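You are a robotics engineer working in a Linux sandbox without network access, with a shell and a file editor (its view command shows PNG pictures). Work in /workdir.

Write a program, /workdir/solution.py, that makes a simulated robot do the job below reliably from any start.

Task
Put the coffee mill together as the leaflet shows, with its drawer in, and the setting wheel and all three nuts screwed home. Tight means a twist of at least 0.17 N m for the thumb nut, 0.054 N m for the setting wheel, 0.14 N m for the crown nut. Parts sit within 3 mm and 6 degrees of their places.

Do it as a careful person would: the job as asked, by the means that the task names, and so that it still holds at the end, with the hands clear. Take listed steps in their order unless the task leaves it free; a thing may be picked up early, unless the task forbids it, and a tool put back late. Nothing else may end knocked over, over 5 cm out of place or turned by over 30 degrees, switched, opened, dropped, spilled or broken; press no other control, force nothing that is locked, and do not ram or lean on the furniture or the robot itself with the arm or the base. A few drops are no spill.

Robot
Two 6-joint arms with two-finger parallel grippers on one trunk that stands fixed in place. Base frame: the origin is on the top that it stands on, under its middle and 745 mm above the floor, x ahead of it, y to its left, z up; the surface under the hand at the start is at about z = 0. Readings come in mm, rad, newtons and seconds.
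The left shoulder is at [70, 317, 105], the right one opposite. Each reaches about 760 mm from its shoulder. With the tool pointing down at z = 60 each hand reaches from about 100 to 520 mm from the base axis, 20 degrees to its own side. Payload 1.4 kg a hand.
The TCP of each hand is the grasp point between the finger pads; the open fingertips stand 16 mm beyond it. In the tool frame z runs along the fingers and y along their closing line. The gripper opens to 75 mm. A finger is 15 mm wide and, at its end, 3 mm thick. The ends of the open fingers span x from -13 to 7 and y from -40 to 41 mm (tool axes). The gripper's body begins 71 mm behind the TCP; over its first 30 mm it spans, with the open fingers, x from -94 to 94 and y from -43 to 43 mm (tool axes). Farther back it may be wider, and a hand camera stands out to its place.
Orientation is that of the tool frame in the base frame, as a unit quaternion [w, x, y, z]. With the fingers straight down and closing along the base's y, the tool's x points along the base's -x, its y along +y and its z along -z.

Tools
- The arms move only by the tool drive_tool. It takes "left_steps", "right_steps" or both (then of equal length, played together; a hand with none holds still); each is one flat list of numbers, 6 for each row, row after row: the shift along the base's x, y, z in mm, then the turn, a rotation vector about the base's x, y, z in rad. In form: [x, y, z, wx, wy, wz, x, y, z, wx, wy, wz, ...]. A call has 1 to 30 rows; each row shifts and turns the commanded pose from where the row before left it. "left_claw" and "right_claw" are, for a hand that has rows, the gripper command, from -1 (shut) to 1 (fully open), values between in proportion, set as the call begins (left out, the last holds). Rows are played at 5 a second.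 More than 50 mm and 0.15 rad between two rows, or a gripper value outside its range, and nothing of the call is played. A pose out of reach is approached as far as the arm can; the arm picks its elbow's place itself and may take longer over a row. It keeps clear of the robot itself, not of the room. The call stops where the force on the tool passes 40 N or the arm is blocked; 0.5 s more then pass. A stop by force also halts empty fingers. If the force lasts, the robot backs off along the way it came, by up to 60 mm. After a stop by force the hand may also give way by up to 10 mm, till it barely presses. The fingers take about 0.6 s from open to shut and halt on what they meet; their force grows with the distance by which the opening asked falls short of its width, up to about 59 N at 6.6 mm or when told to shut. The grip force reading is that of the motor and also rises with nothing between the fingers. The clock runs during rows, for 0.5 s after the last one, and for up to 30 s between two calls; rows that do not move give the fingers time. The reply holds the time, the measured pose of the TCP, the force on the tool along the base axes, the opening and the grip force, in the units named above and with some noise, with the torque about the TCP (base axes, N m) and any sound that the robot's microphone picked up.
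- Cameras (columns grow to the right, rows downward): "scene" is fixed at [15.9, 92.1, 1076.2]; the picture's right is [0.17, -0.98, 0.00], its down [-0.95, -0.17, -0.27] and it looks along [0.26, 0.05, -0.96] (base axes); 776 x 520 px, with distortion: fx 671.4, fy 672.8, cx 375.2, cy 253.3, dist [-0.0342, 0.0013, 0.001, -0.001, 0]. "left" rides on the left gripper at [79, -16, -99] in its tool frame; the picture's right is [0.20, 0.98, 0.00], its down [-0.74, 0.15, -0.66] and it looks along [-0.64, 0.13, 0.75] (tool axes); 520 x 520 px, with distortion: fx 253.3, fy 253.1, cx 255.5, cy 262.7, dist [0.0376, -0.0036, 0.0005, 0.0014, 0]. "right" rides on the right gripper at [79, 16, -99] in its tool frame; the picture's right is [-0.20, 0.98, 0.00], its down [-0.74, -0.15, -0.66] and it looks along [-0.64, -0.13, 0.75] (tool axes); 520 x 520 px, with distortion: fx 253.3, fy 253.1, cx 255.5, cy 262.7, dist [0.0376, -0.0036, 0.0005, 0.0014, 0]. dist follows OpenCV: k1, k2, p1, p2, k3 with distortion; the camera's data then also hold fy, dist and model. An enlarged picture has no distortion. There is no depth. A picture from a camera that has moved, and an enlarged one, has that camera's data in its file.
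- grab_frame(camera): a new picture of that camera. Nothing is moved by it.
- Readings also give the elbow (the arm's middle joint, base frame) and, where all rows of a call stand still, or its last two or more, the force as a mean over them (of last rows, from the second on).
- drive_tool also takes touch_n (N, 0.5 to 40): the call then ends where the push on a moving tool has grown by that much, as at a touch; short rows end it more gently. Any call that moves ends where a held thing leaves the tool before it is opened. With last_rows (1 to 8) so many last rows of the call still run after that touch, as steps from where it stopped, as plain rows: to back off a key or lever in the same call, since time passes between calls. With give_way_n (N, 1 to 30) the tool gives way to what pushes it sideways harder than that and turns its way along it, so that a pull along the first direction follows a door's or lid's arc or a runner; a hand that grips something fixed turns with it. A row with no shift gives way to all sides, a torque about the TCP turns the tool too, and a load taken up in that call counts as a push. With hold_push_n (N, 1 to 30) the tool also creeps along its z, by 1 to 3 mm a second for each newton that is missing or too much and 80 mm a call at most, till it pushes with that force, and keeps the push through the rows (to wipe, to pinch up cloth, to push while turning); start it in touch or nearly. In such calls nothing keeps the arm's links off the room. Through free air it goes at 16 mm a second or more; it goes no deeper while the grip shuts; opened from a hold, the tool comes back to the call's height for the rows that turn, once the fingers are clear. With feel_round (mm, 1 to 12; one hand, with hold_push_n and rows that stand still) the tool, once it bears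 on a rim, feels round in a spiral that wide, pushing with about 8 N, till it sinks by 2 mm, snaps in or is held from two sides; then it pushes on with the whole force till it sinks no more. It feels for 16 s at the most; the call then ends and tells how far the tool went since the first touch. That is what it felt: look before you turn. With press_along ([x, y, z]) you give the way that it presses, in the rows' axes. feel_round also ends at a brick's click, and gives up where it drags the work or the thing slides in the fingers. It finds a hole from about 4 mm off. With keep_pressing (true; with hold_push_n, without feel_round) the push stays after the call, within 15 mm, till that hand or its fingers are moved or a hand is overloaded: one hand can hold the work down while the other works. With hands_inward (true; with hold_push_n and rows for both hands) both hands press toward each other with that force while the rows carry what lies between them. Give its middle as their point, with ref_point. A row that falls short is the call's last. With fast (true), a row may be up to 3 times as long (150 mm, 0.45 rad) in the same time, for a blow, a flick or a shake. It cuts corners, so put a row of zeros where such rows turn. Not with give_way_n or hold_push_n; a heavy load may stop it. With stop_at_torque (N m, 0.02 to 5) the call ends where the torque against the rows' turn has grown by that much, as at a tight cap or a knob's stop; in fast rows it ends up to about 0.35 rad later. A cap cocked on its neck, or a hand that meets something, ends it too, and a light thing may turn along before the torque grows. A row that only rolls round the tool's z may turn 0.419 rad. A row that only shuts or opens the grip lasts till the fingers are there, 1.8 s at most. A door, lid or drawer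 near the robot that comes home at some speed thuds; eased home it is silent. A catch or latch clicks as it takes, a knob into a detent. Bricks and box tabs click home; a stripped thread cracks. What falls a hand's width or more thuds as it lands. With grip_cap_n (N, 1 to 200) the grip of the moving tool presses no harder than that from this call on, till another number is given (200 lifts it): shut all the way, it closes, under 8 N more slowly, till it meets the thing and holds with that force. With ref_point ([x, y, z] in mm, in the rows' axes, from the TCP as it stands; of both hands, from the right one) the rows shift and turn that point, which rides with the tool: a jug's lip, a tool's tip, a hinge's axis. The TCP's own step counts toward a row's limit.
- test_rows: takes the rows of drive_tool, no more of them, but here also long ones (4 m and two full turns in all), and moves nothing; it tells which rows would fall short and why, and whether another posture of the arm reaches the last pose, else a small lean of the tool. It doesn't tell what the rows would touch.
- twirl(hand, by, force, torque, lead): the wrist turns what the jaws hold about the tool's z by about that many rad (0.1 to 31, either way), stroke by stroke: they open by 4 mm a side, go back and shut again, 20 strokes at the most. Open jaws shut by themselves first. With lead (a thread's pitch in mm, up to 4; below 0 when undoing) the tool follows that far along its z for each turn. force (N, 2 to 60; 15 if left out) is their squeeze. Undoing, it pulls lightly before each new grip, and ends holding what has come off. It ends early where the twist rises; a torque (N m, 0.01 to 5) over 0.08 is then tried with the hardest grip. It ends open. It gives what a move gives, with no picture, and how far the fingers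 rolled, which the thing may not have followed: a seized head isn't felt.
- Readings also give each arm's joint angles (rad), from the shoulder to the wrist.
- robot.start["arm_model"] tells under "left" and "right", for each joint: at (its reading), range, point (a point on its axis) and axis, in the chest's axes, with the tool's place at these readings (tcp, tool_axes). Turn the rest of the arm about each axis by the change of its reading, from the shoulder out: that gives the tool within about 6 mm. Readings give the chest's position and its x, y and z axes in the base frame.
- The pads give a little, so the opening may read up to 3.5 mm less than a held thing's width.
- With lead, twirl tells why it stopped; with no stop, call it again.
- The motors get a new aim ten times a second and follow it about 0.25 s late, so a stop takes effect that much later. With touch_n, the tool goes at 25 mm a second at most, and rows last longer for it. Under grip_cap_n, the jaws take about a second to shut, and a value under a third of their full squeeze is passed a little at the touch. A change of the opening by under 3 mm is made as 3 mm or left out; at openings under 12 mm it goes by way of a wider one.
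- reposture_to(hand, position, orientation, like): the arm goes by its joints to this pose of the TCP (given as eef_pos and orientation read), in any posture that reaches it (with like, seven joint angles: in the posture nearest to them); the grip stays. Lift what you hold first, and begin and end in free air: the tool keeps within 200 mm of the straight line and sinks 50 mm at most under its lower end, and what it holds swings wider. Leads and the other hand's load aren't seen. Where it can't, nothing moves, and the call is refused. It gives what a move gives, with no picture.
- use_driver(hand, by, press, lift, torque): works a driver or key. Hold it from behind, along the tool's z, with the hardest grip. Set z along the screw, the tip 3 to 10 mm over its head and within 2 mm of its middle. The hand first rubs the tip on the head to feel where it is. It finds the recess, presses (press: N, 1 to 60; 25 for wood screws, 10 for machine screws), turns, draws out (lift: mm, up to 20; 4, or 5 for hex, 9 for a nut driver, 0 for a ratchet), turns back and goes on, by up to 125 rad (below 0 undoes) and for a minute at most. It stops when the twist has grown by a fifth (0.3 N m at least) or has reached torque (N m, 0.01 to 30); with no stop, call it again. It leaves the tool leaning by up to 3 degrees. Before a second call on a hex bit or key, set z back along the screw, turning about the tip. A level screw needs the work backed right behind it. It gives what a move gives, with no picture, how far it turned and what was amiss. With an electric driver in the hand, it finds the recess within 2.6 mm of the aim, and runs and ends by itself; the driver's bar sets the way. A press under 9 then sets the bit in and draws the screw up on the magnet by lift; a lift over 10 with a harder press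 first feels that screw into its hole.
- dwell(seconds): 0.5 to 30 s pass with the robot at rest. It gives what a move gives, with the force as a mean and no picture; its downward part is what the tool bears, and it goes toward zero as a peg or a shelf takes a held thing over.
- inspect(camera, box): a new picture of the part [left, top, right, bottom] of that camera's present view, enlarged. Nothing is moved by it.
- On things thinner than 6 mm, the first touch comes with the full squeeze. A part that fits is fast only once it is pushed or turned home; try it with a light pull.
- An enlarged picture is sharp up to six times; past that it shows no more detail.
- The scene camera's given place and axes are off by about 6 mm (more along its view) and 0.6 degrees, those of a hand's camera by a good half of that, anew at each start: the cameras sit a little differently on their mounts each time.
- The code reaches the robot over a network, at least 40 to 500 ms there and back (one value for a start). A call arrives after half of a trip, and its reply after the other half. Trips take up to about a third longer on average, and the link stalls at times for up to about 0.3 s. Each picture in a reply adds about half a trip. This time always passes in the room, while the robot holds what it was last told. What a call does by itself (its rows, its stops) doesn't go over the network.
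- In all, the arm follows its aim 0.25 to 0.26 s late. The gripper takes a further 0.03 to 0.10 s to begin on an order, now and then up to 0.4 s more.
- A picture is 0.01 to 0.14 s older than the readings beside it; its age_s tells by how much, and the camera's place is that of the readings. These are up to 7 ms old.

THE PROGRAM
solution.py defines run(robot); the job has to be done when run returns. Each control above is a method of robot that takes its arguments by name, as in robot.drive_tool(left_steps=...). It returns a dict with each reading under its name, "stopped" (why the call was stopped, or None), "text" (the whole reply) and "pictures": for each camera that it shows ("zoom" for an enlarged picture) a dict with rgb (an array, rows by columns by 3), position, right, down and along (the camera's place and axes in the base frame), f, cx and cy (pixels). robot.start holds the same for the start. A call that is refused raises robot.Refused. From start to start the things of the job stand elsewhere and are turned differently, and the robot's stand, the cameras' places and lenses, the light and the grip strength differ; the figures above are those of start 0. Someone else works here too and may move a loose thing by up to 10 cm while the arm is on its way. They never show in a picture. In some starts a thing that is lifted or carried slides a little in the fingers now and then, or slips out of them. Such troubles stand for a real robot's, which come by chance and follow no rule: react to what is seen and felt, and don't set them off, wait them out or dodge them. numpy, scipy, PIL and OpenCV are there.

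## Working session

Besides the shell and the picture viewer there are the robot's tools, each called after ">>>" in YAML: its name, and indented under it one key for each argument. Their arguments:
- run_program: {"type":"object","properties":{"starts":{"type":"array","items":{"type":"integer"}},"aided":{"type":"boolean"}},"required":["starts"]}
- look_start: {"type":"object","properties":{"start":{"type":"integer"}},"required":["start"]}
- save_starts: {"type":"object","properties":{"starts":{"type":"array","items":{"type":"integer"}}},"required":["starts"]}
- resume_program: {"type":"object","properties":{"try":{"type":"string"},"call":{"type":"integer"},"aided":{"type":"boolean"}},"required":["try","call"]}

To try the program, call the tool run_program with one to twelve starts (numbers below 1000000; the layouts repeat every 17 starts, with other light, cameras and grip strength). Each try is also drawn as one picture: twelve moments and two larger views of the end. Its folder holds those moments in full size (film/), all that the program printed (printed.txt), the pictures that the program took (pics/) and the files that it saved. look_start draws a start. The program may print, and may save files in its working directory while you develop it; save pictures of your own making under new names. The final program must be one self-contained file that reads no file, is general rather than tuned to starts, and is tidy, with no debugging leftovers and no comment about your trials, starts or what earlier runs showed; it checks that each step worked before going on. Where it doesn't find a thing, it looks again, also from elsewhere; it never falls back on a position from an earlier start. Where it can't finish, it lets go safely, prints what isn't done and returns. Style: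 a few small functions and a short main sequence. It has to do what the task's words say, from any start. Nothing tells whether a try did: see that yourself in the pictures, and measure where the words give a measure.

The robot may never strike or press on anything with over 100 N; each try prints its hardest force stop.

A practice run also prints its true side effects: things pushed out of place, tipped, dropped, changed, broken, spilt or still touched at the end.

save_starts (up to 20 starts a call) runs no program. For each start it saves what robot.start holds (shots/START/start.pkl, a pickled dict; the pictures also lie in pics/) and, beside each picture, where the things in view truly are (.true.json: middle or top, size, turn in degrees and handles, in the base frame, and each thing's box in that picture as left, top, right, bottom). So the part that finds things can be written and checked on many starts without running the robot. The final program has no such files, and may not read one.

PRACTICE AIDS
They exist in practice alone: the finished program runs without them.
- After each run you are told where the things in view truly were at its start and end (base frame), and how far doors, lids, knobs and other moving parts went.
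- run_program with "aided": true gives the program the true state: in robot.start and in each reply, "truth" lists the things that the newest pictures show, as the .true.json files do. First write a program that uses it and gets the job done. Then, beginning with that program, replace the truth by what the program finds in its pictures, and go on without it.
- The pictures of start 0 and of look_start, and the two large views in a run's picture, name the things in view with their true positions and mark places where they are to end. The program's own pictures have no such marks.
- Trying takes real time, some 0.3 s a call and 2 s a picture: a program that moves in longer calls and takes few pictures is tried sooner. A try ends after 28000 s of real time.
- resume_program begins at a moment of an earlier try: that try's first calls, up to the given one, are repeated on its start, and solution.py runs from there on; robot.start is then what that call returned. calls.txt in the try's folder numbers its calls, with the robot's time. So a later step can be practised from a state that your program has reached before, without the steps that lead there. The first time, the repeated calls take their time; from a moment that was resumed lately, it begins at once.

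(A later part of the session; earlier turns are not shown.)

```bash
cd /workdir && ls && wc -l src/*.py dev/*.py && cat src/a_geometry.py src/b_models.py
```

```text
dev
k1.py
lay.py
mont.py
pics
runs
shots
solution.py
src
start0
tab.py
v
   165 src/a_geometry.py
    82 src/b_models.py
   204 src/c_vision.py
   261 src/d_arm.py
    64 src/e_calibration.py
    88 src/f_parts.py
   708 src/g_work.py
    13 src/h_main.py
    30 dev/armerr.py
    73 dev/base.py
    29 dev/cal1.py
    36 dev/cal2.py
    41 dev/cal3.py
     9 dev/calls.py
    25 dev/core.py
    30 dev/errfit.py
    50 dev/finger.py
     5 dev/fits.py
     5 dev/forces.py
    13 dev/fric.py
   133 dev/harness.py
    21 dev/lib.py
    47 dev/measure.py
    29 dev/param.py
    30 dev/spy.py
     5 dev/t.py
     7 dev/t2.py
    11 dev/track.py
  2214 total
"""Assembles the coffee mill in the order of its leaflet.

The arms' readings are a few degrees off, so everything is placed by sight: models of the parts are fitted to the
edges in the pictures, and the held part is steered until it lies over its place. Lengths are in mm.
"""
from collections import namedtuple

import cv2
import numpy as np
from scipy.linalg import block_diag
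from scipy.spatial.transform import Rotation


# ---------------------------------------------------------------- poses

def turn(vector):
    """The pose that turns by a rotation vector (rad)."""
    pose = np.eye(4)
    pose[:3, :3] = cv2.Rodrigues(np.asarray(vector, float))[0]
    return pose


def at(x=0, y=0, z=0, yaw=0):
    """An upright pose; yaw in degrees."""
    pose = turn([0, 0, np.radians(yaw)])
    pose[:3, 3] = x, y, z
    return pose


def pitch(degrees):
    return turn([0, np.radians(degrees), 0])


def roll(degrees):
    return turn([np.radians(degrees), 0, 0])


def frame(axes, origin):
    pose = at(*origin)
    pose[:3, :3] = Rotation.from_matrix(np.transpose(axes)).as_matrix()
    return pose


def pointing(x, y, z, heading=0, lean=0):
    """A tool pose with the fingers down, their tips leaning out along the heading."""
    return at(x, y, z, heading) @ pitch(180 - lean)


def inv(pose):
    return np.linalg.inv(pose)


def apply(pose, points):
    return np.asarray(points, float) @ pose[:3, :3].T + pose[:3, 3]


def nudge(pose, step):
    """Shifts a pose by step[:3] and turns it about its own origin by step[3:], both in the outer axes."""
    moved = turn(step[3:]) @ pose
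    moved[:3, 3] = pose[:3, 3] + step[:3]
    return moved


def gap(start, end):
    """The step that nudges one pose onto another."""
    return np.r_[end[:3, 3] - start[:3, 3], Rotation.from_matrix(end[:3, :3] @ start[:3, :3].T).as_rotvec()]


def twist_at(axes, origin, point):
    """How a nudge along and about the axes at an origin shows as a nudge at another point."""
    return np.block([[axes, np.cross(axes.T, point - origin).T], [np.zeros((3, 3)), axes]])


def yaw_of(pose):
    return np.degrees(np.arctan2(pose[1, 0] - pose[0, 1], pose[0, 0] + pose[1, 1]))


def upright(pose):
    return at(*pose[:3, 3], yaw_of(pose))


def heading_of(tool):
    return yaw_of(tool @ pitch(180))


def tilt_of(pose):
    return np.degrees(np.arccos(np.clip(pose[2, 2], -1, 1)))


def wrap(angle, period=360):
    return (angle + period / 2) % period - period / 2


def norm(vector):
    return np.linalg.norm(vector, axis=-1)


def unit(vector):
    return vector / norm(vector)[..., None]


# ---------------------------------------------------------------- meshes

class Mesh:
    """Quads and the edges between them; each edge is (vertex, vertex, quad, quad)."""

    def __init__(self, points, quads, edges):
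        self.points, self.quads, self.edges = points, quads, edges
        corners = points[quads]
        normals = np.cross(corners[:, 2] - corners[:, 0], corners[:, 3] - corners[:, 1])
        self.normals = normals / (norm(normals)[:, None] + 1e-12)
        self.sharp = (self.normals[edges[:, 2]] * self.normals[edges[:, 3]]).sum(1) < 0.8

    def __add__(self, other):
        shift = [len(self.points)] * 2 + [len(self.quads)] * 2
        return Mesh(np.vstack([self.points, other.points]), np.vstack([self.quads, other.quads + shift[0]]),
                    np.vstack([self.edges, other.edges + shift]))

    def moved(self, pose):
        return Mesh(apply(pose, self.points), self.quads, self.edges)


def loft(rings):
    """The skin over a sequence of counterclockwise rings of points."""
    rings = np.asarray(rings, float)
    index = np.arange(rings.shape[0] * rings.shape[1]).reshape(rings.shape[:2])
    after, before = np.roll(index, -1, 1), np.roll(index, 1, 1)
    quads = np.stack([index[:-1], after[:-1], after[1:], index[1:]], -1)
    around = np.stack([index[1:-1], after[1:-1], index[:-2], index[1:-1]], -1)
    along = np.stack([index[:-1], index[1:], before[:-1], index[:-1]], -1)
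    return Mesh(rings.reshape(-1, 3), quads.reshape(-1, 4), np.vstack([around.reshape(-1, 4), along.reshape(-1, 4)]))


def lathe(*profile, x=0, y=0, sides=32):
    """A solid of revolution from (radius, z) pairs that run upward on its outside."""
    angle = np.arange(sides) * 2 * np.pi / sides
    return loft([np.c_[x + r * np.cos(angle), y + r * np.sin(angle), np.full(sides, z)] for r, z in profile])


def outline(x0, x1, y0, y1, z, corner):
    """A rectangle with rounded corners as a ring of points."""
    centres = [(x1 - corner, y1 - corner), (x0 + corner, y1 - corner), (x0 + corner, y0 + corner),
               (x1 - corner, y0 + corner)]
    arc = np.radians([0, 22.5, 45, 67.5, 90] if corner else [45])
    return np.array([(x + corner * np.cos(a + k * np.pi / 2), y + corner * np.sin(a + k * np.pi / 2), z)
                     for k, (x, y) in enumerate(centres) for a in arc])


def solid(*rings):
    """A loft that is closed at both ends."""
    first, last = (np.zeros_like(ring, float) + np.mean(ring, 0) for ring in (rings[0], rings[-1]))
    return loft([first, *rings, last])


def block(x0, x1, y0, y1, z0, z1, corner=0, bevel=0):
    """A block with rounded upright edges and a bevel round its top."""
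    rings = [outline(x0, x1, y0, y1, z, corner) for z in (z0, z1 - bevel)]
    if bevel:
        rings.append(outline(x0 + bevel, x1 - bevel, y0 + bevel, y1 - bevel, z1, corner))
    return solid(*rings)


def hole(radius, z, x=0, y=0, sides=24):
    """The mouth of a hole in an upward face."""
    return lathe((radius + 0.05, z + 0.02), (radius, z + 0.02), (radius, z), x=x, y=y, sides=sides)


# ---------------------------------------------------------------- the parts, each with its origin on its axis, at its foot

def tube(inner, outer, height, sides=32):
    return lathe((inner, 0), (outer, 0), (outer, height), (inner, height), (inner, 0), (outer, 0), sides=sides)


def stud(x):
    return lathe((3, 61), (3, 62), (2.95, 136.5), (2, 137.5), (0, 137.5), x=x, sides=16)


MESHES = {
    "box": block(-72, 72, -85, 68, 0, 10, bevel=3) + block(-65.8, 65.8, -63.8, 63.8, 52, 62, 4)
    + block(-60.8, -41.5, -60, 60, 10, 52) + block(41.5, 60.8, -60, 60, 10, 52) + block(-41.5, 41.5, 50, 59, 10, 52)
    + hole(19, 62, sides=32) + stud(-50) + stud(50),
    "drawer": block(-45.8, 45.8, -5.8, 0, 0.3, 40.5) + block(-39.8, -36, 0, 98, 0, 35) + block(36, 39.8, 0, 98, 0, 35)
    + block(-37, 37, 97.5, 101.5, 0, 34.5) + block(-36, 36, 0, 97.5, 0, 3)
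    + lathe((4, -1), (4, 0), (4, 6.5), (7.5, 7.5), (9, 16.5), (6, 20.4), (0, 20.4), sides=20).moved(
        at(0, -5.8, 21.5) @ roll(90)),
    "seat": block(-60.8, 60.8, -30.8, 30.8, 0, 5, 5.5) + lathe((30.5, 4), (30.5, 5), (30.5, 9), (28.3, 9), (26.3, 7), (26.3, 5), (0, 5))
    + hole(3.75, 5, -50) + hole(3.75, 5, 50) + hole(4.5, 5) + hole(4.5, 5, 0, -12.5) + hole(4.5, 5, 0, 12.5),
    "ring": lathe((16.5, 0), (26, 0), (26, 19), (25, 20), (20.5, 20), (16.5, 0), (26, 0)),
    "spindle": lathe((0, 0), (14.6, 0), (7.7, 19), (5, 19), (5, 56.2), (4.8, 56.2), (4.8, 71.3), (5, 71.3), (5, 73.4),
                     (0, 73.4), sides=24)
    + block(-3.5, 3.5, -3.5, 3.5, 73.4, 82.7, bevel=1) + lathe((2.8, 82), (2.8, 91.8), (2, 93), (0, 93), sides=16),
    "hopper": lathe((26.6, 0), (30.2, 0), (30.2, 9), (41.5, 32), (38.2, 32), (26.6, 9), (21, 9), (21, 6), (26.6, 6),
                    (26.6, 0), (30.2, 0), sides=40),
    "pillar": tube(3.5, 7, 50.7, 24),
    "bridge": block(-60.8, 60.8, -9.8, 9.8, 0, 6, 4.4) + hole(3.7, 6, -50) + hole(3.7, 6, 50) + hole(5.6, 6),
    "nut": lathe((3.3, 0), (8, 0), (8, 3), (12.5, 3), (12.5, 12), (3.3, 12), (3.3, 0), (8, 0)),
    "washer": tube(5.5, 11, 4),
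    "wheel": tube(5.4, 17, 10),
    "crank": block(-9.9, 9.9, -9.9, 9.9, 0, 8.8, 3.8) + block(9, 85, -5.5, 5.5, 0, 4.9) + block(-30, -9, -5.5, 5.5, 0, 4.9)
    + hole(5.6, 8.8, sides=4).moved(at(yaw=45)) + lathe((0, 0), (12, 0), (12, 11), (9, 14), (0, 14), x=-35.7)
    + lathe((7, 4), (7, 4.9), (12, 20), (12.1, 29.8), (7, 36), (0, 36), x=76.2, sides=24),
    "crown": lathe((0, 0), (7.5, 0), (7.5, 3), (11, 3), (11, 12), (9.3, 12), (8.5, 14), (6.8, 15.6), (4, 16.7), (0, 17)),
    "board": block(-120, 120, -135, 135, 0, 8, bevel=1.5),
}

# Sections of a finger: z in the tool frame, its span along x, and its faces' distances from the opening.
FINGER = [(-55, -64.2, 9.3, 3.4, 22.8), (-40, -54.7, 9.2, 2.5, 16.9), (-22, -37.2, 9.1, 1.05, 9.4),
          (-8, -24.8, 8.2, 0.2, 5.2), (4, -13.7, 7.9, -0.45, 3.6), (14.5, -4.1, 7.3, -0.4, 1.7), (16, -2.4, 4.7, 0.1, 1.7)]
PALM = block(-90, 11, -60, 60, -78, -55) + lathe((0, -170), (30, -170), (30, -78), (0, -78), x=-44, sides=12)
TRUNK = lathe((0, 0), (50, 0), (50, 60), (30, 60), (30, 900), (0, 900), sides=12)


def fingers(opening):
    first, second = (solid(*[outline(back, front, *sorted(side * (opening / 2 + np.array(faces))), z, 0)
                             for z, back, front, *faces in FINGER]) for side in (1, -1))
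    return first + second


def hand_points(opening):
    """Points on the side of the hand that faces the work: its fingers, its body and its camera."""
    body = [(x, y, -71) for x in range(-94, 40, 22) for y in (-44, -22, 0, 22, 44)]
    camera = [(x, y, z) for x, z in ((55, -80), (75, -75), (95, -88), (110, -110)) for y in (-35, -12, 12, 35)]
    return np.vstack([fingers(opening).points, body, camera])


class Relief:
    """How high things stand on the table, each widened by a margin."""

    CELL, CELLS = 3, 640

    def __init__(self, meshes, margin):
        quads = np.vstack([mesh.points[mesh.quads] for mesh in meshes])
        heights = np.zeros((self.CELLS, self.CELLS), np.float32)
        for quad in quads[np.argsort(quads[..., 2].max(1))]:
            cv2.fillConvexPoly(heights, self.cells(quad), quad[:, 2].max())
        size = 2 * round(margin / self.CELL) + 1
        self.heights = cv2.dilate(heights, cv2.getStructuringElement(cv2.MORPH_ELLIPSE, (size, size)))

    def cells(self, points):
        return np.clip(np.rint(points[:, :2] / self.CELL + self.CELLS / 2), 0, self.CELLS - 1).astype(np.int32)

    def under(self, points):
        return self.heights[tuple(self.cells(points).T[::-1])]

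    def depth(self, points):
        """How deep the deepest of the points lies in the things."""
        return (self.under(points) - points[:, 2]).max()
```

```bash
cd /workdir && cat src/c_vision.py src/d_arm.py
```

```text
# ---------------------------------------------------------------- fitting models to pictures

class View:
    """An undistorted picture, with the pose of its camera."""

    def __init__(self, picture, pose):
        self.rgb, self.pose = picture["rgb"], pose
        self.f, self.centre = picture["f"], np.array([picture["cx"], picture["cy"]])
        self.size = np.array(self.rgb.shape[1::-1])
        self.smooth = cv2.GaussianBlur(np.log(self.rgb.astype(np.float32) + 30), (0, 0), 0.9)
        self.maps = {}

    def pixels(self, points):
        local = apply(inv(self.pose), points)
        return self.f * local[..., :2] / np.maximum(local[..., 2:], 1e-3) + self.centre

    def holds(self, pixels, margin=3):
        return ((pixels > margin) & (pixels < self.size - 1 - margin)).all(-1)

    def on_plane(self, pixels, z):
        rays = np.insert((pixels - self.centre) / self.f, 2, 1, axis=-1) @ self.pose[:3, :3].T
        return self.pose[:3, 3] + rays * (z - self.pose[2, 3]) / rays[..., 2:]

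    def hidden(self, points, meshes):
        """Which of the points lie behind a face of the meshes."""
        eye = self.pose[:3, 3]
        rays = (points - eye) * (1 - 0.7 / norm(points - eye))[:, None]
        hidden = np.zeros(len(points), bool)
        pixels = self.pixels(points)
        for mesh in meshes:
            corners = self.pixels(mesh.points)
            near = np.flatnonzero(~hidden & (pixels >= corners.min(0)).all(1) & (pixels <= corners.max(0)).all(1))
            if not len(near):
                continue
            depth = ((mesh.points[mesh.quads[:, 0]] - eye) * mesh.normals).sum(1)
            quads = mesh.points[mesh.quads[depth < 0]] - eye
            sides = np.cross(quads, np.roll(quads, -1, 1))
            behind = rays[near] @ mesh.normals[depth < 0].T < depth[depth < 0]
            for k in range(4):
                behind &= rays[near] @ sides[:, k].T <= 1e-6
            hidden[near] = behind.any(1)
        return hidden

    def contour(self, mesh, others=(), spacing=5):
        """Points along the visible edges of a mesh, and the edges' directions."""
        eye = self.pose[:3, 3]
        front = ((mesh.points[mesh.quads[:, 0]] - eye) * mesh.normals).sum(1) < 0
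        left, right = front[mesh.edges[:, 2]], front[mesh.edges[:, 3]]
        edges = mesh.edges[(left != right) | (mesh.sharp & left)]
        start, run = mesh.points[edges[:, 0]], mesh.points[edges[:, 1]] - mesh.points[edges[:, 0]]
        middle = start + run / 2 - eye
        lengths = self.f * norm(np.cross(run, middle)) / norm(middle) ** 2 / spacing
        ends = np.cumsum(lengths)
        marks = np.arange(0.5, min(ends[-1], 9000))
        edge = np.searchsorted(ends, marks)
        points = start[edge] + run[edge] * (1 - (ends[edge] - marks) / lengths[edge])[:, None]
        keep = self.holds(self.pixels(points))
        keep[keep] = ~self.hidden(points[keep], [mesh, *others])
        return points[keep], (run[edge] / norm(run[edge])[:, None])[keep]

    def normals(self, points, directions):
        along = self.pixels(points + 0.05 * directions) - self.pixels(points)
        return along[..., ::-1] * [-1, 1] / (norm(along)[..., None] + 1e-12)

    def edges_across(self, pixels, normals, reach):
        """Offsets and strengths (0 to 1) of the clearest edges along each normal."""
        steps = np.arange(-reach - 2, reach + 3)
        lines = pixels[:, None] + steps[:, None] * normals[:, None]
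        profile = sum(cv2.remap(self.smooth, (lines + side * normals[:, None, ::-1] * [1, -1]).astype(np.float32),
                                None, cv2.INTER_LINEAR, borderMode=cv2.BORDER_REPLICATE) for side in (-2, 0, 2)) / 3
        slope = norm(profile[:, 2:] - profile[:, :-2])
        before, here, after = slope[:, :-2], slope[:, 1:-1], slope[:, 2:]
        offsets = steps[2:-2] + 0.5 * (after - before) / np.maximum(2 * here - before - after, 1e-6)
        peaks = np.where((here >= before) & (here > after), here, 0)
        best = np.argsort(-peaks, 1)[:, :4]
        peaks = np.take_along_axis(peaks, best, 1)
        strength = peaks ** 2 / (peaks ** 2 + 0.06 ** 2) * np.sqrt(peaks / (peaks[:, :1] + 1e-9))
        return np.clip(np.take_along_axis(offsets, best, 1), -reach - 1, reach + 1), strength

    def edge_maps(self, blur):
        """For eight directions, how near each pixel is to an edge of that direction, less what clutter would give."""
        if blur not in self.maps:
            image = cv2.GaussianBlur(self.smooth, (0, 0), 0.8)
            dx, dy = (cv2.Sobel(image, cv2.CV_32F, *order) for order in ((1, 0), (0, 1)))
            channel = np.argmax(dx * dx + dy * dy, 2)[..., None]
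            dx, dy = (np.take_along_axis(d, channel, 2)[..., 0] for d in (dx, dy))
            edges = cv2.Canny((dx * 1000).astype(np.int16), (dy * 1000).astype(np.int16), 70, 150, L2gradient=True) > 0
            angle = np.degrees(np.arctan2(dy, dx))
            maps = []
            for k in range(8):
                off = ~(edges & (abs(wrap(angle - 22.5 * k, 180)) < 22))
                near = np.exp(-0.5 * (np.minimum(cv2.distanceTransform(off.astype(np.uint8), cv2.DIST_L2, 3), 99)
                                      / blur) ** 2)
                maps.append(near - 0.7 * cv2.blur(near, (int(10 * blur), int(10 * blur))))
            self.maps[blur] = np.array(maps)
        return self.maps[blur]

    def match(self, points, directions, shifts, blur):
        """How well a contour lies on the picture's edges when shifted by each of the shifts, or rows of shifts."""
        normals = self.normals(points, directions)
        bins = np.round(np.degrees(np.arctan2(normals[:, 1], normals[:, 0])) / 22.5).astype(int) % 8
        to_local = self.pose[:3, :3].astype(np.float32)
        local = np.float32((points - self.pose[:3, 3]) @ to_local) + np.float32(shifts @ to_local).reshape(len(shifts), -1, 3)
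        pixels = np.rint(self.f * local[..., :2] / np.maximum(local[..., 2:], 1) + self.centre).astype(int)
        u, v = np.moveaxis(np.clip(pixels, 0, self.size - 1), -1, 0)
        return (self.edge_maps(blur)[bins, v, u] * self.holds(pixels)).sum(1)

    def score(self, mesh, others=()):
        """How well a mesh's contour lies on the picture's edges."""
        points, directions = self.contour(mesh, others, 9)
        return self.match(points, directions, np.zeros((1, 3)), 3)[0] / np.sqrt(len(points) + 1)


def edge_terms(view, mesh, others, reach):
    """Contour points, how their pixel offsets depend on their shifts, and the edges near them."""
    points, directions = view.contour(mesh, others)
    if not len(points):
        return points, points, np.zeros((0, 4)), np.zeros((0, 4))
    pixels, normals = view.pixels(points), view.normals(points, directions)
    depth = apply(inv(view.pose), points)[:, 2:]
    pull = np.c_[normals * view.f, -(normals * (pixels - view.centre)).sum(1)] / depth @ view.pose[:3, :3].T
    return points, pull, *view.edges_across(pixels, normals, reach)


def settle_edges(slopes, offsets, strengths, stiffness, rest, widths):
    """The step that brings the contour points onto edges, held by a spring toward the step `rest`."""
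    step = np.zeros(slopes.shape[1])
    for width in widths:
        misses = offsets - (slopes @ step)[:, None]
        weights = strengths * np.exp(-0.5 * (misses / width) ** 2)
        weights /= (weights.sum(1, keepdims=True) + 0.15) * 8 * width ** 2
        firmness = slopes.T @ (slopes * weights.sum(1)[:, None]) + stiffness
        step = np.linalg.solve(firmness, slopes.T @ (weights * offsets).sum(1) + stiffness @ rest)
    support = (strengths * (abs(offsets - (slopes @ step)[:, None]) < 1.6)).max(1)
    return step, support, firmness


class Guess:
    """A mesh at a pose that may be off by `slack` along and about the axes (mm, degrees).

    A fit refines the pose and sets `support`, the share of the visible contour that lies on edges, `seen`, the number
    of contour points, and `firmness`, the inverse of the pose's covariance.
    """

    def __init__(self, mesh, pose, slack, axes=np.eye(3)):
        self.mesh, self.pose, self.first = mesh, pose, pose
        turned = np.kron(np.eye(2), axes)
        self.stiffness = turned @ np.diag(1 / np.r_[slack[:3], np.radians(slack[3:])] ** 2) @ turned.T
        self.support, self.seen, self.firmness = 0.0, 0, self.stiffness


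def fit(views, guesses, others=(), reaches=(12, 5, 3)):
    """Fits meshes to the edges in pictures, and returns the first. Further views move a little to agree with the first."""
    eyes = [Guess(None, view.pose, [1e-3] * 6 if view is views[0] else [2, 2, 2, 0.3, 0.3, 0.3]) for view in views]
    unknowns = guesses + eyes
    for reach in reaches:
        placed, terms = [guess.mesh.moved(guess.pose) for guess in guesses], []
        for eye, view in enumerate(views, len(guesses)):
            for index, mesh in enumerate(placed):
                points, pull, *edges = edge_terms(view, mesh, [*others, *placed[:index], *placed[index + 1:]], reach)
                slopes = np.zeros((len(points), len(unknowns), 6))
                for column, sign in ((index, 1), (eye, -1)):
                    slopes[:, column] = sign * np.c_[pull, np.cross(points - unknowns[column].pose[:3, 3], pull)]
                terms.append((np.full(len(points), index), slopes.reshape(len(points), 6 * len(unknowns)), *edges))
        owners, *terms = map(np.concatenate, zip(*terms))
        step, support, firmness = settle_edges(
            *terms, block_diag(*[guess.stiffness for guess in unknowns]),
            np.concatenate([gap(guess.pose, guess.first) for guess in unknowns]),
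            np.geomspace(reach / 2, max(reach / 6, 0.8), 8))
        for index, guess in enumerate(unknowns):
            own = slice(6 * index, 6 * index + 6)
            guess.pose, guess.firmness, guess.seen = nudge(guess.pose, step[own]), firmness[own, own], sum(owners == index)
            guess.support = support[owners == index].sum() / max(guess.seen, 15)
        for view, eye in zip(views, eyes):
            view.pose = eye.pose
    return guesses[0]


def slide(view, mesh, pose, reach, others=(), axes=None, yaws=(0,)):
    """Shifts a mesh by up to `reach`, across the view or along two axes, and turns it, to where its contour fits best."""
    pixel = norm(pose[:3, 3] - view.pose[:3, 3]) / view.f
    stride = max(2, reach / pixel / 40)
    steps = np.arange(-reach, reach, stride * pixel)
    shifts = np.stack(np.meshgrid(steps, steps), -1).reshape(-1, 2) @ (view.pose if axes is None else axes)[:3, :2].T
    best = (0, pose)
    for yaw in yaws:
        points, directions = view.contour(mesh.moved(pose @ at(yaw=yaw)), others, spacing=9)
        if len(points) >= 8:
            scores = view.match(points, directions, shifts, 3 if stride < 4 else 5) / np.sqrt(len(points))
            best = max(best, (scores.max(), at(*shifts[scores.argmax()]) @ pose @ at(yaw=yaw)), key=lambda pair: pair[0])
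    return best[1]


def swivel(view, mesh, pose, others=()):
    """Turns a mesh about the camera, by up to 9 degrees about each of its axes, to where its contour fits best."""
    eye, best = view.pose[:3, 3], (0, np.zeros(3))
    points, directions = view.contour(mesh.moved(pose), others, spacing=9)
    for twist in np.arange(-9, 9.1, 1.5):
        turns = np.radians(np.insert(np.mgrid[-9:9.1:0.5, -9:9.1:0.5].reshape(2, -1).T, 2, twist, 1)) @ view.pose[:3, :3].T
        scores = view.match(points, directions, np.cross(turns[:, None], points - eye), 5) * (1 - 5 * norm(turns) ** 2)
        best = max(best, (scores.max(), turns[scores.argmax()]), key=lambda pair: pair[0])
    return at(*eye) @ turn(best[1]) @ at(*-eye) @ pose


# ---------------------------------------------------------------- the robot

JOINTS = [0, 1, 3, 4, 5, 6]
DOWN = (0, 0, -1)
FULL_OPENING = 75
# A joint rests short of its aim by its friction. Backing each joint off by this much and coming back always leaves
# it short on the same side, so that small corrections are followed.
BACK_OFF = np.radians([1.0, 1.5, 1.5, 1.6, 1.5, 1.5])


class Trouble(Exception):
    """A step didn't work."""


class Link:
    """The robot with its latest readings."""

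    def __init__(self, robot):
        self.robot, self.readings = robot, robot.start

    def drive(self, **arguments):
        try:
            self.readings = self.robot.drive_tool(**arguments)
        except self.robot.Refused as refusal:
            raise Trouble(f"a move was refused ({refusal})") from None
        return self.readings["stopped"]


class Arm:
    """An arm's kinematics and moves. Poses and joints are the true ones, as far as `offsets` and `base` tell."""

    def __init__(self, link, side):
        self.link, self.side = link, side
        model, chest = link.readings["arm_model"][side], np.array(link.readings["chest position"])
        self.rest, self.limits, points, axes = (np.array(model[key])[JOINTS] for key in ("at", "range", "point", "axis"))
        self.foot = points[0, :2] + chest[:2]
        lift = chest - [*self.foot, 0]
        self.points, self.axes = points + lift, axes / norm(axes)[:, None]
        self.tool = frame(model["tool_axes"], model["tcp"] + lift)
        self.offsets, self.base = np.zeros(6), at(*self.foot)
        self.aimed = self.joints()

    def reading(self, name):
        return np.array(self.link.readings[f"{self.side}_{name}"])

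    def chain(self, joints, base=None):
        """The tool's pose, the joints' axes and a point on each."""
        pose, axes, points = self.base if base is None else base, [], []
        for axis, point, angle in zip(self.axes, self.points, joints - self.rest):
            axes.append(pose[:3, :3] @ axis)
            points.append(apply(pose, point))
            step = turn(axis * angle)
            step[:3, 3] = point - step[:3, :3] @ point
            pose = pose @ step
        return pose @ self.tool, np.array(axes), np.array(points)

    def forward(self, joints, base=None):
        """The tool's pose and how it moves with each joint."""
        pose, axes, points = self.chain(joints, base)
        return pose, np.vstack([np.cross(axes, pose[:3, 3] - points).T, axes.T])

    def skeleton(self, joints):
        """The centres of balls, about 55 mm in radius, that hold the arm and its hand."""
        pose, _, points = self.chain(joints)
        hand = [(-5, 0, -20), (-44, 0, -80), (-44, 0, -150), (20, 0, -90), (75, 0, -105)]
        return np.vstack([*np.linspace(points[1:3], points[2:4], 5), points[4], apply(pose, hand)])

    def solve(self, pose, joints=None, margin=0.03):
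        """The joints that give a pose and keep a margin from their limits, or None."""
        if joints is None:
            bearing = self.bearing(pose)
            swing, spin = self.axes[0, 2] * np.radians([bearing, wrap(bearing - heading_of(pose))])
            joints = np.array([swing, 0.3, 1.5, 1.2, 1.57, spin])
        weights = np.array([1, 1, 1, 200, 200, 200])
        for _ in range(30):
            reached, slopes = self.forward(joints)
            miss, slopes = gap(reached, pose) * weights, slopes * weights[:, None]
            if abs(miss).max() < 0.02:
                room = np.minimum(joints - self.offsets - self.limits[:, 0], self.limits[:, 1] - joints + self.offsets)
                return joints if room.min() > margin and joints[2] > 0.25 else None
            step = np.linalg.solve(slopes.T @ slopes + 20 * np.eye(6), slopes.T @ miss)
            joints = joints + step * min(1, 0.5 / abs(step).max())
        return None

    def bearing(self, pose):
        return np.degrees(np.arctan2(*(pose[:2, 3] - self.foot)[::-1]))

    def distance(self, pose):
        return norm(pose[:2, 3] - self.foot)

    def spin(self, pose):
        return abs(wrap(heading_of(pose) - self.bearing(pose)))

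    def reaches(self, *poses):
        """Whether the arm can take the poses with the heel of its hand clear of its foot."""
        heels = [pose @ at(-94, 0, -71) for pose in poses]
        return (all(self.distance(heel) > 90 or heel[2, 3] > 160 for heel in heels)
                and all(self.spin(pose) < 95 and 140 < self.distance(pose) < 620 for pose in poses)
                and all(self.solve(pose, margin=0.06) is not None for pose in poses))

    def joints(self):
        pose = at(*self.reading("eef_pos"))
        pose[:3, :3] = Rotation.from_quat(np.roll(self.reading("orientation"), -1)).as_matrix()
        rough = self.reading("joint angles")[JOINTS]
        reached, slopes = self.forward(rough, at(*self.foot))
        slopes, miss = np.vstack([slopes[:3] / 0.1, np.eye(6) / 0.001]), np.r_[gap(reached, pose)[:3] / 0.1, np.zeros(6)]
        return rough + np.linalg.lstsq(slopes, miss, rcond=None)[0] + self.offsets

    def pose(self):
        return self.forward(self.joints())[0]

    def as_read(self, joints):
        return self.forward(joints - self.offsets, at(*self.foot))[0]

    def opening(self):
        return float(self.reading("grip_width"))

    def follow(self, waypoints, stride=45, fast=False, opening=None, onward=False, **options):
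        """Goes through joint waypoints, from where it is or onward from its last aim. Returns why it was stopped, or None."""
        joints = self.aimed if onward else self.joints()
        poses, most = [self.as_read(joints)], 0.42 if fast else 0.14
        for waypoint in waypoints:
            for count in range(1, 200):
                leg = [self.as_read(between) for between in np.linspace(joints, waypoint, count + 1)]
                rows = np.array([gap(*pair) for pair in zip(leg, leg[1:])])
                if norm(rows[:, :3]).max() <= stride and norm(rows[:, 3:]).max() <= most:
                    break
            poses, joints = poses + leg[1:], waypoint
        rows = np.array([gap(*pair) for pair in zip(poses, poses[1:])])
        if opening is not None:
            options[f"{self.side}_claw"] = float(np.clip(2 * opening / FULL_OPENING - 1, -1, 1))
        if fast:
            options["fast"] = True
        for first in range(0, len(rows), 30):
            if stopped := self.link.drive(**{f"{self.side}_steps": rows[first:first + 30].ravel().tolist()}, **options):
                self.aimed = self.joints()
                return stopped
        self.aimed = joints
        return None

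    def path(self, *poses):
        """The joint waypoints of poses that follow on one another."""
        waypoints = [self.joints()]
        for pose in poses:
            waypoints.append(self.solve(pose, waypoints[-1], margin=-0.02))
            if waypoints[-1] is None:
                raise Trouble(f"the {self.side} hand doesn't reach")
        return waypoints[1:]

    def backed_off(self, joints, way=DOWN):
        """Waypoints that come onto the joints as they would when the tool goes a way."""
        rates = np.linalg.solve(self.forward(joints)[1], np.r_[way, 0, 0, 0])
        back = np.clip(joints + np.where(rates > 3e-4, -1, 1) * BACK_OFF, *(self.limits.T + self.offsets))
        return [back, back, joints]

    def aim(self, pose, way=DOWN, tolerance=1.0, tip=np.eye(4)):
        """Comes onto a pose, again and again, till a tip in the tool's frame is right to a tolerance across a way."""
        for gain in (1, 0.7, 0.5, 0.4, 0.4, 0.4, 0.4, 0.4):
            start = self.pose()
            self.follow(self.backed_off(self.path(nudge(start, gain * gap(start, pose)))[0], way))
            miss = gap(pose @ tip, self.pose() @ tip)[:3]
            if norm(np.cross(miss, way)) < tolerance and abs(miss @ way) < 3:
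                break

    def glide(self, pose, **options):
        """Goes straight to a pose."""
        start = self.pose()
        step = gap(start, pose)
        count = int(max(norm(step[:3]) / 20, norm(step[3:]) / 0.14)) + 1
        return self.follow(self.path(*[nudge(start, step * (k + 1) / count) for k in range(count)]), **options)

    def shift(self, x=0, y=0, z=0, **options):
        return self.glide(at(x, y, z) @ self.pose(), **options)

    def raised(self, joints, lift):
        """The joints for the tool lifted by so much; it leans and draws in where it has to."""
        pose = self.forward(joints)[0]
        outward = at(yaw=self.bearing(pose))[:3, :3]
        for lean in range(0, 45, 3):
            inward = min(lean / 30, 1) * (np.clip(self.distance(pose), 150, 440) - self.distance(pose))
            lifted = nudge(pose, np.r_[outward @ [inward, 0, lift], outward @ [0, np.radians(-lean), 0]])
            if (found := self.solve(lifted, joints, margin=0.05)) is not None:
                return found
        return joints

    def over(self, pose, lift):
        """A pose lifted by so much, as the arm can."""
        joints = self.solve(pose, margin=-0.2)
        if joints is None:
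            raise Trouble(f"the {self.side} hand doesn't reach")
        return self.forward(self.raised(joints, lift))[0]

    def rise(self, lift):
        self.follow([self.raised(self.joints(), height) for height in np.linspace(0, lift, int(lift / 25) + 2)[1:]])

    def route(self, pose, relief, load=np.zeros((0, 3)), way=DOWN):
        """The waypoints to a pose, as low as the things in the way allow; load holds the points of a held part."""
        start, end = self.joints(), self.solve(pose, margin=0.0)
        if end is None:
            raise Trouble(f"the {self.side} hand doesn't reach")
        steps = np.linspace(start, end, int(abs((end - start) * [14, 10, 10, 6, 6, 5]).max()) + 2)
        outline, poses = np.vstack([hand_points(self.opening()), load]), [self.forward(joints)[0] for joints in steps]
        heights = np.array([pose[2, 3] + max(relief.depth(apply(pose, outline)) + 25, 0) for pose in poses])
        for order in (heights, heights[::-1]):
            order[1:] = np.maximum(order[1:], order[:-1])
        waypoints = [self.raised(joints, height - pose[2, 3]) for joints, pose, height in zip(steps, poses, heights)]
        return waypoints + self.backed_off(end, way)

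    def travel(self, waypoints, **options):
        stopped = self.follow(waypoints, **options)
        if stopped or norm(gap(self.pose(), self.forward(self.aimed)[0])[:3]) > 35:
            raise Trouble(f"the {self.side} hand was stopped: {stopped or 'it fell short'}")

    def grip(self, opening, **options):
        self.follow([self.joints()], opening=opening, **options)
        return self.opening()

    def meshes(self):
        pose = self.pose()
        return [fingers(self.opening()).moved(pose), PALM.moved(pose)]


class Camera:
    """A camera on an arm, or a fixed one. `mount` corrects its given pose."""

    def __init__(self, link, name, arm=None):
        self.link, self.name, self.arm = link, name, arm
        self.picture = link.readings["pictures"][name]
        self.given = inv(self.carrier()) @ self.pose_of(self.picture)
        self.mount = np.eye(4)

    @staticmethod
    def pose_of(picture):
        return frame([picture[axis] for axis in ("right", "down", "along")], picture["position"])

    def carrier(self):
        return self.arm.pose() if self.arm else np.eye(4)

    def pose(self):
        return self.carrier() @ self.given @ self.mount

    def look(self, points=None, margin=10, least=0):
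        """An enlarged picture of the points and so many mm round them, or of the whole view."""
        size = np.array(self.picture["rgb"].shape[1::-1])
        middle, half = size / 2, size / 2
        if points is not None:
            local = apply(inv(self.pose()), points)
            local[:, 2] = np.maximum(local[:, 2], 20)
            pixels = self.picture["f"] * local[:, :2] / local[:, 2:] + [self.picture["cx"], self.picture["cy"]]
            low, high = np.clip([pixels.min(0), pixels.max(0)], 0, size)
            scale = self.picture["f"] / local[:, 2].mean()
            needed = np.maximum((high - low) / 2 + margin * scale, least / 2 * scale)
            half = half * np.clip((needed / half).max(), 1 / 6, 1)
            middle = np.clip((low + high) / 2, half, size - half)
        return self.enlarge(middle, half)

    def enlarge(self, middle, half):
        picture = self.link.robot.inspect(camera=self.name, box=[*map(float, middle - half), *map(float, middle + half)])
        return View(picture["pictures"]["zoom"], self.pose())
```

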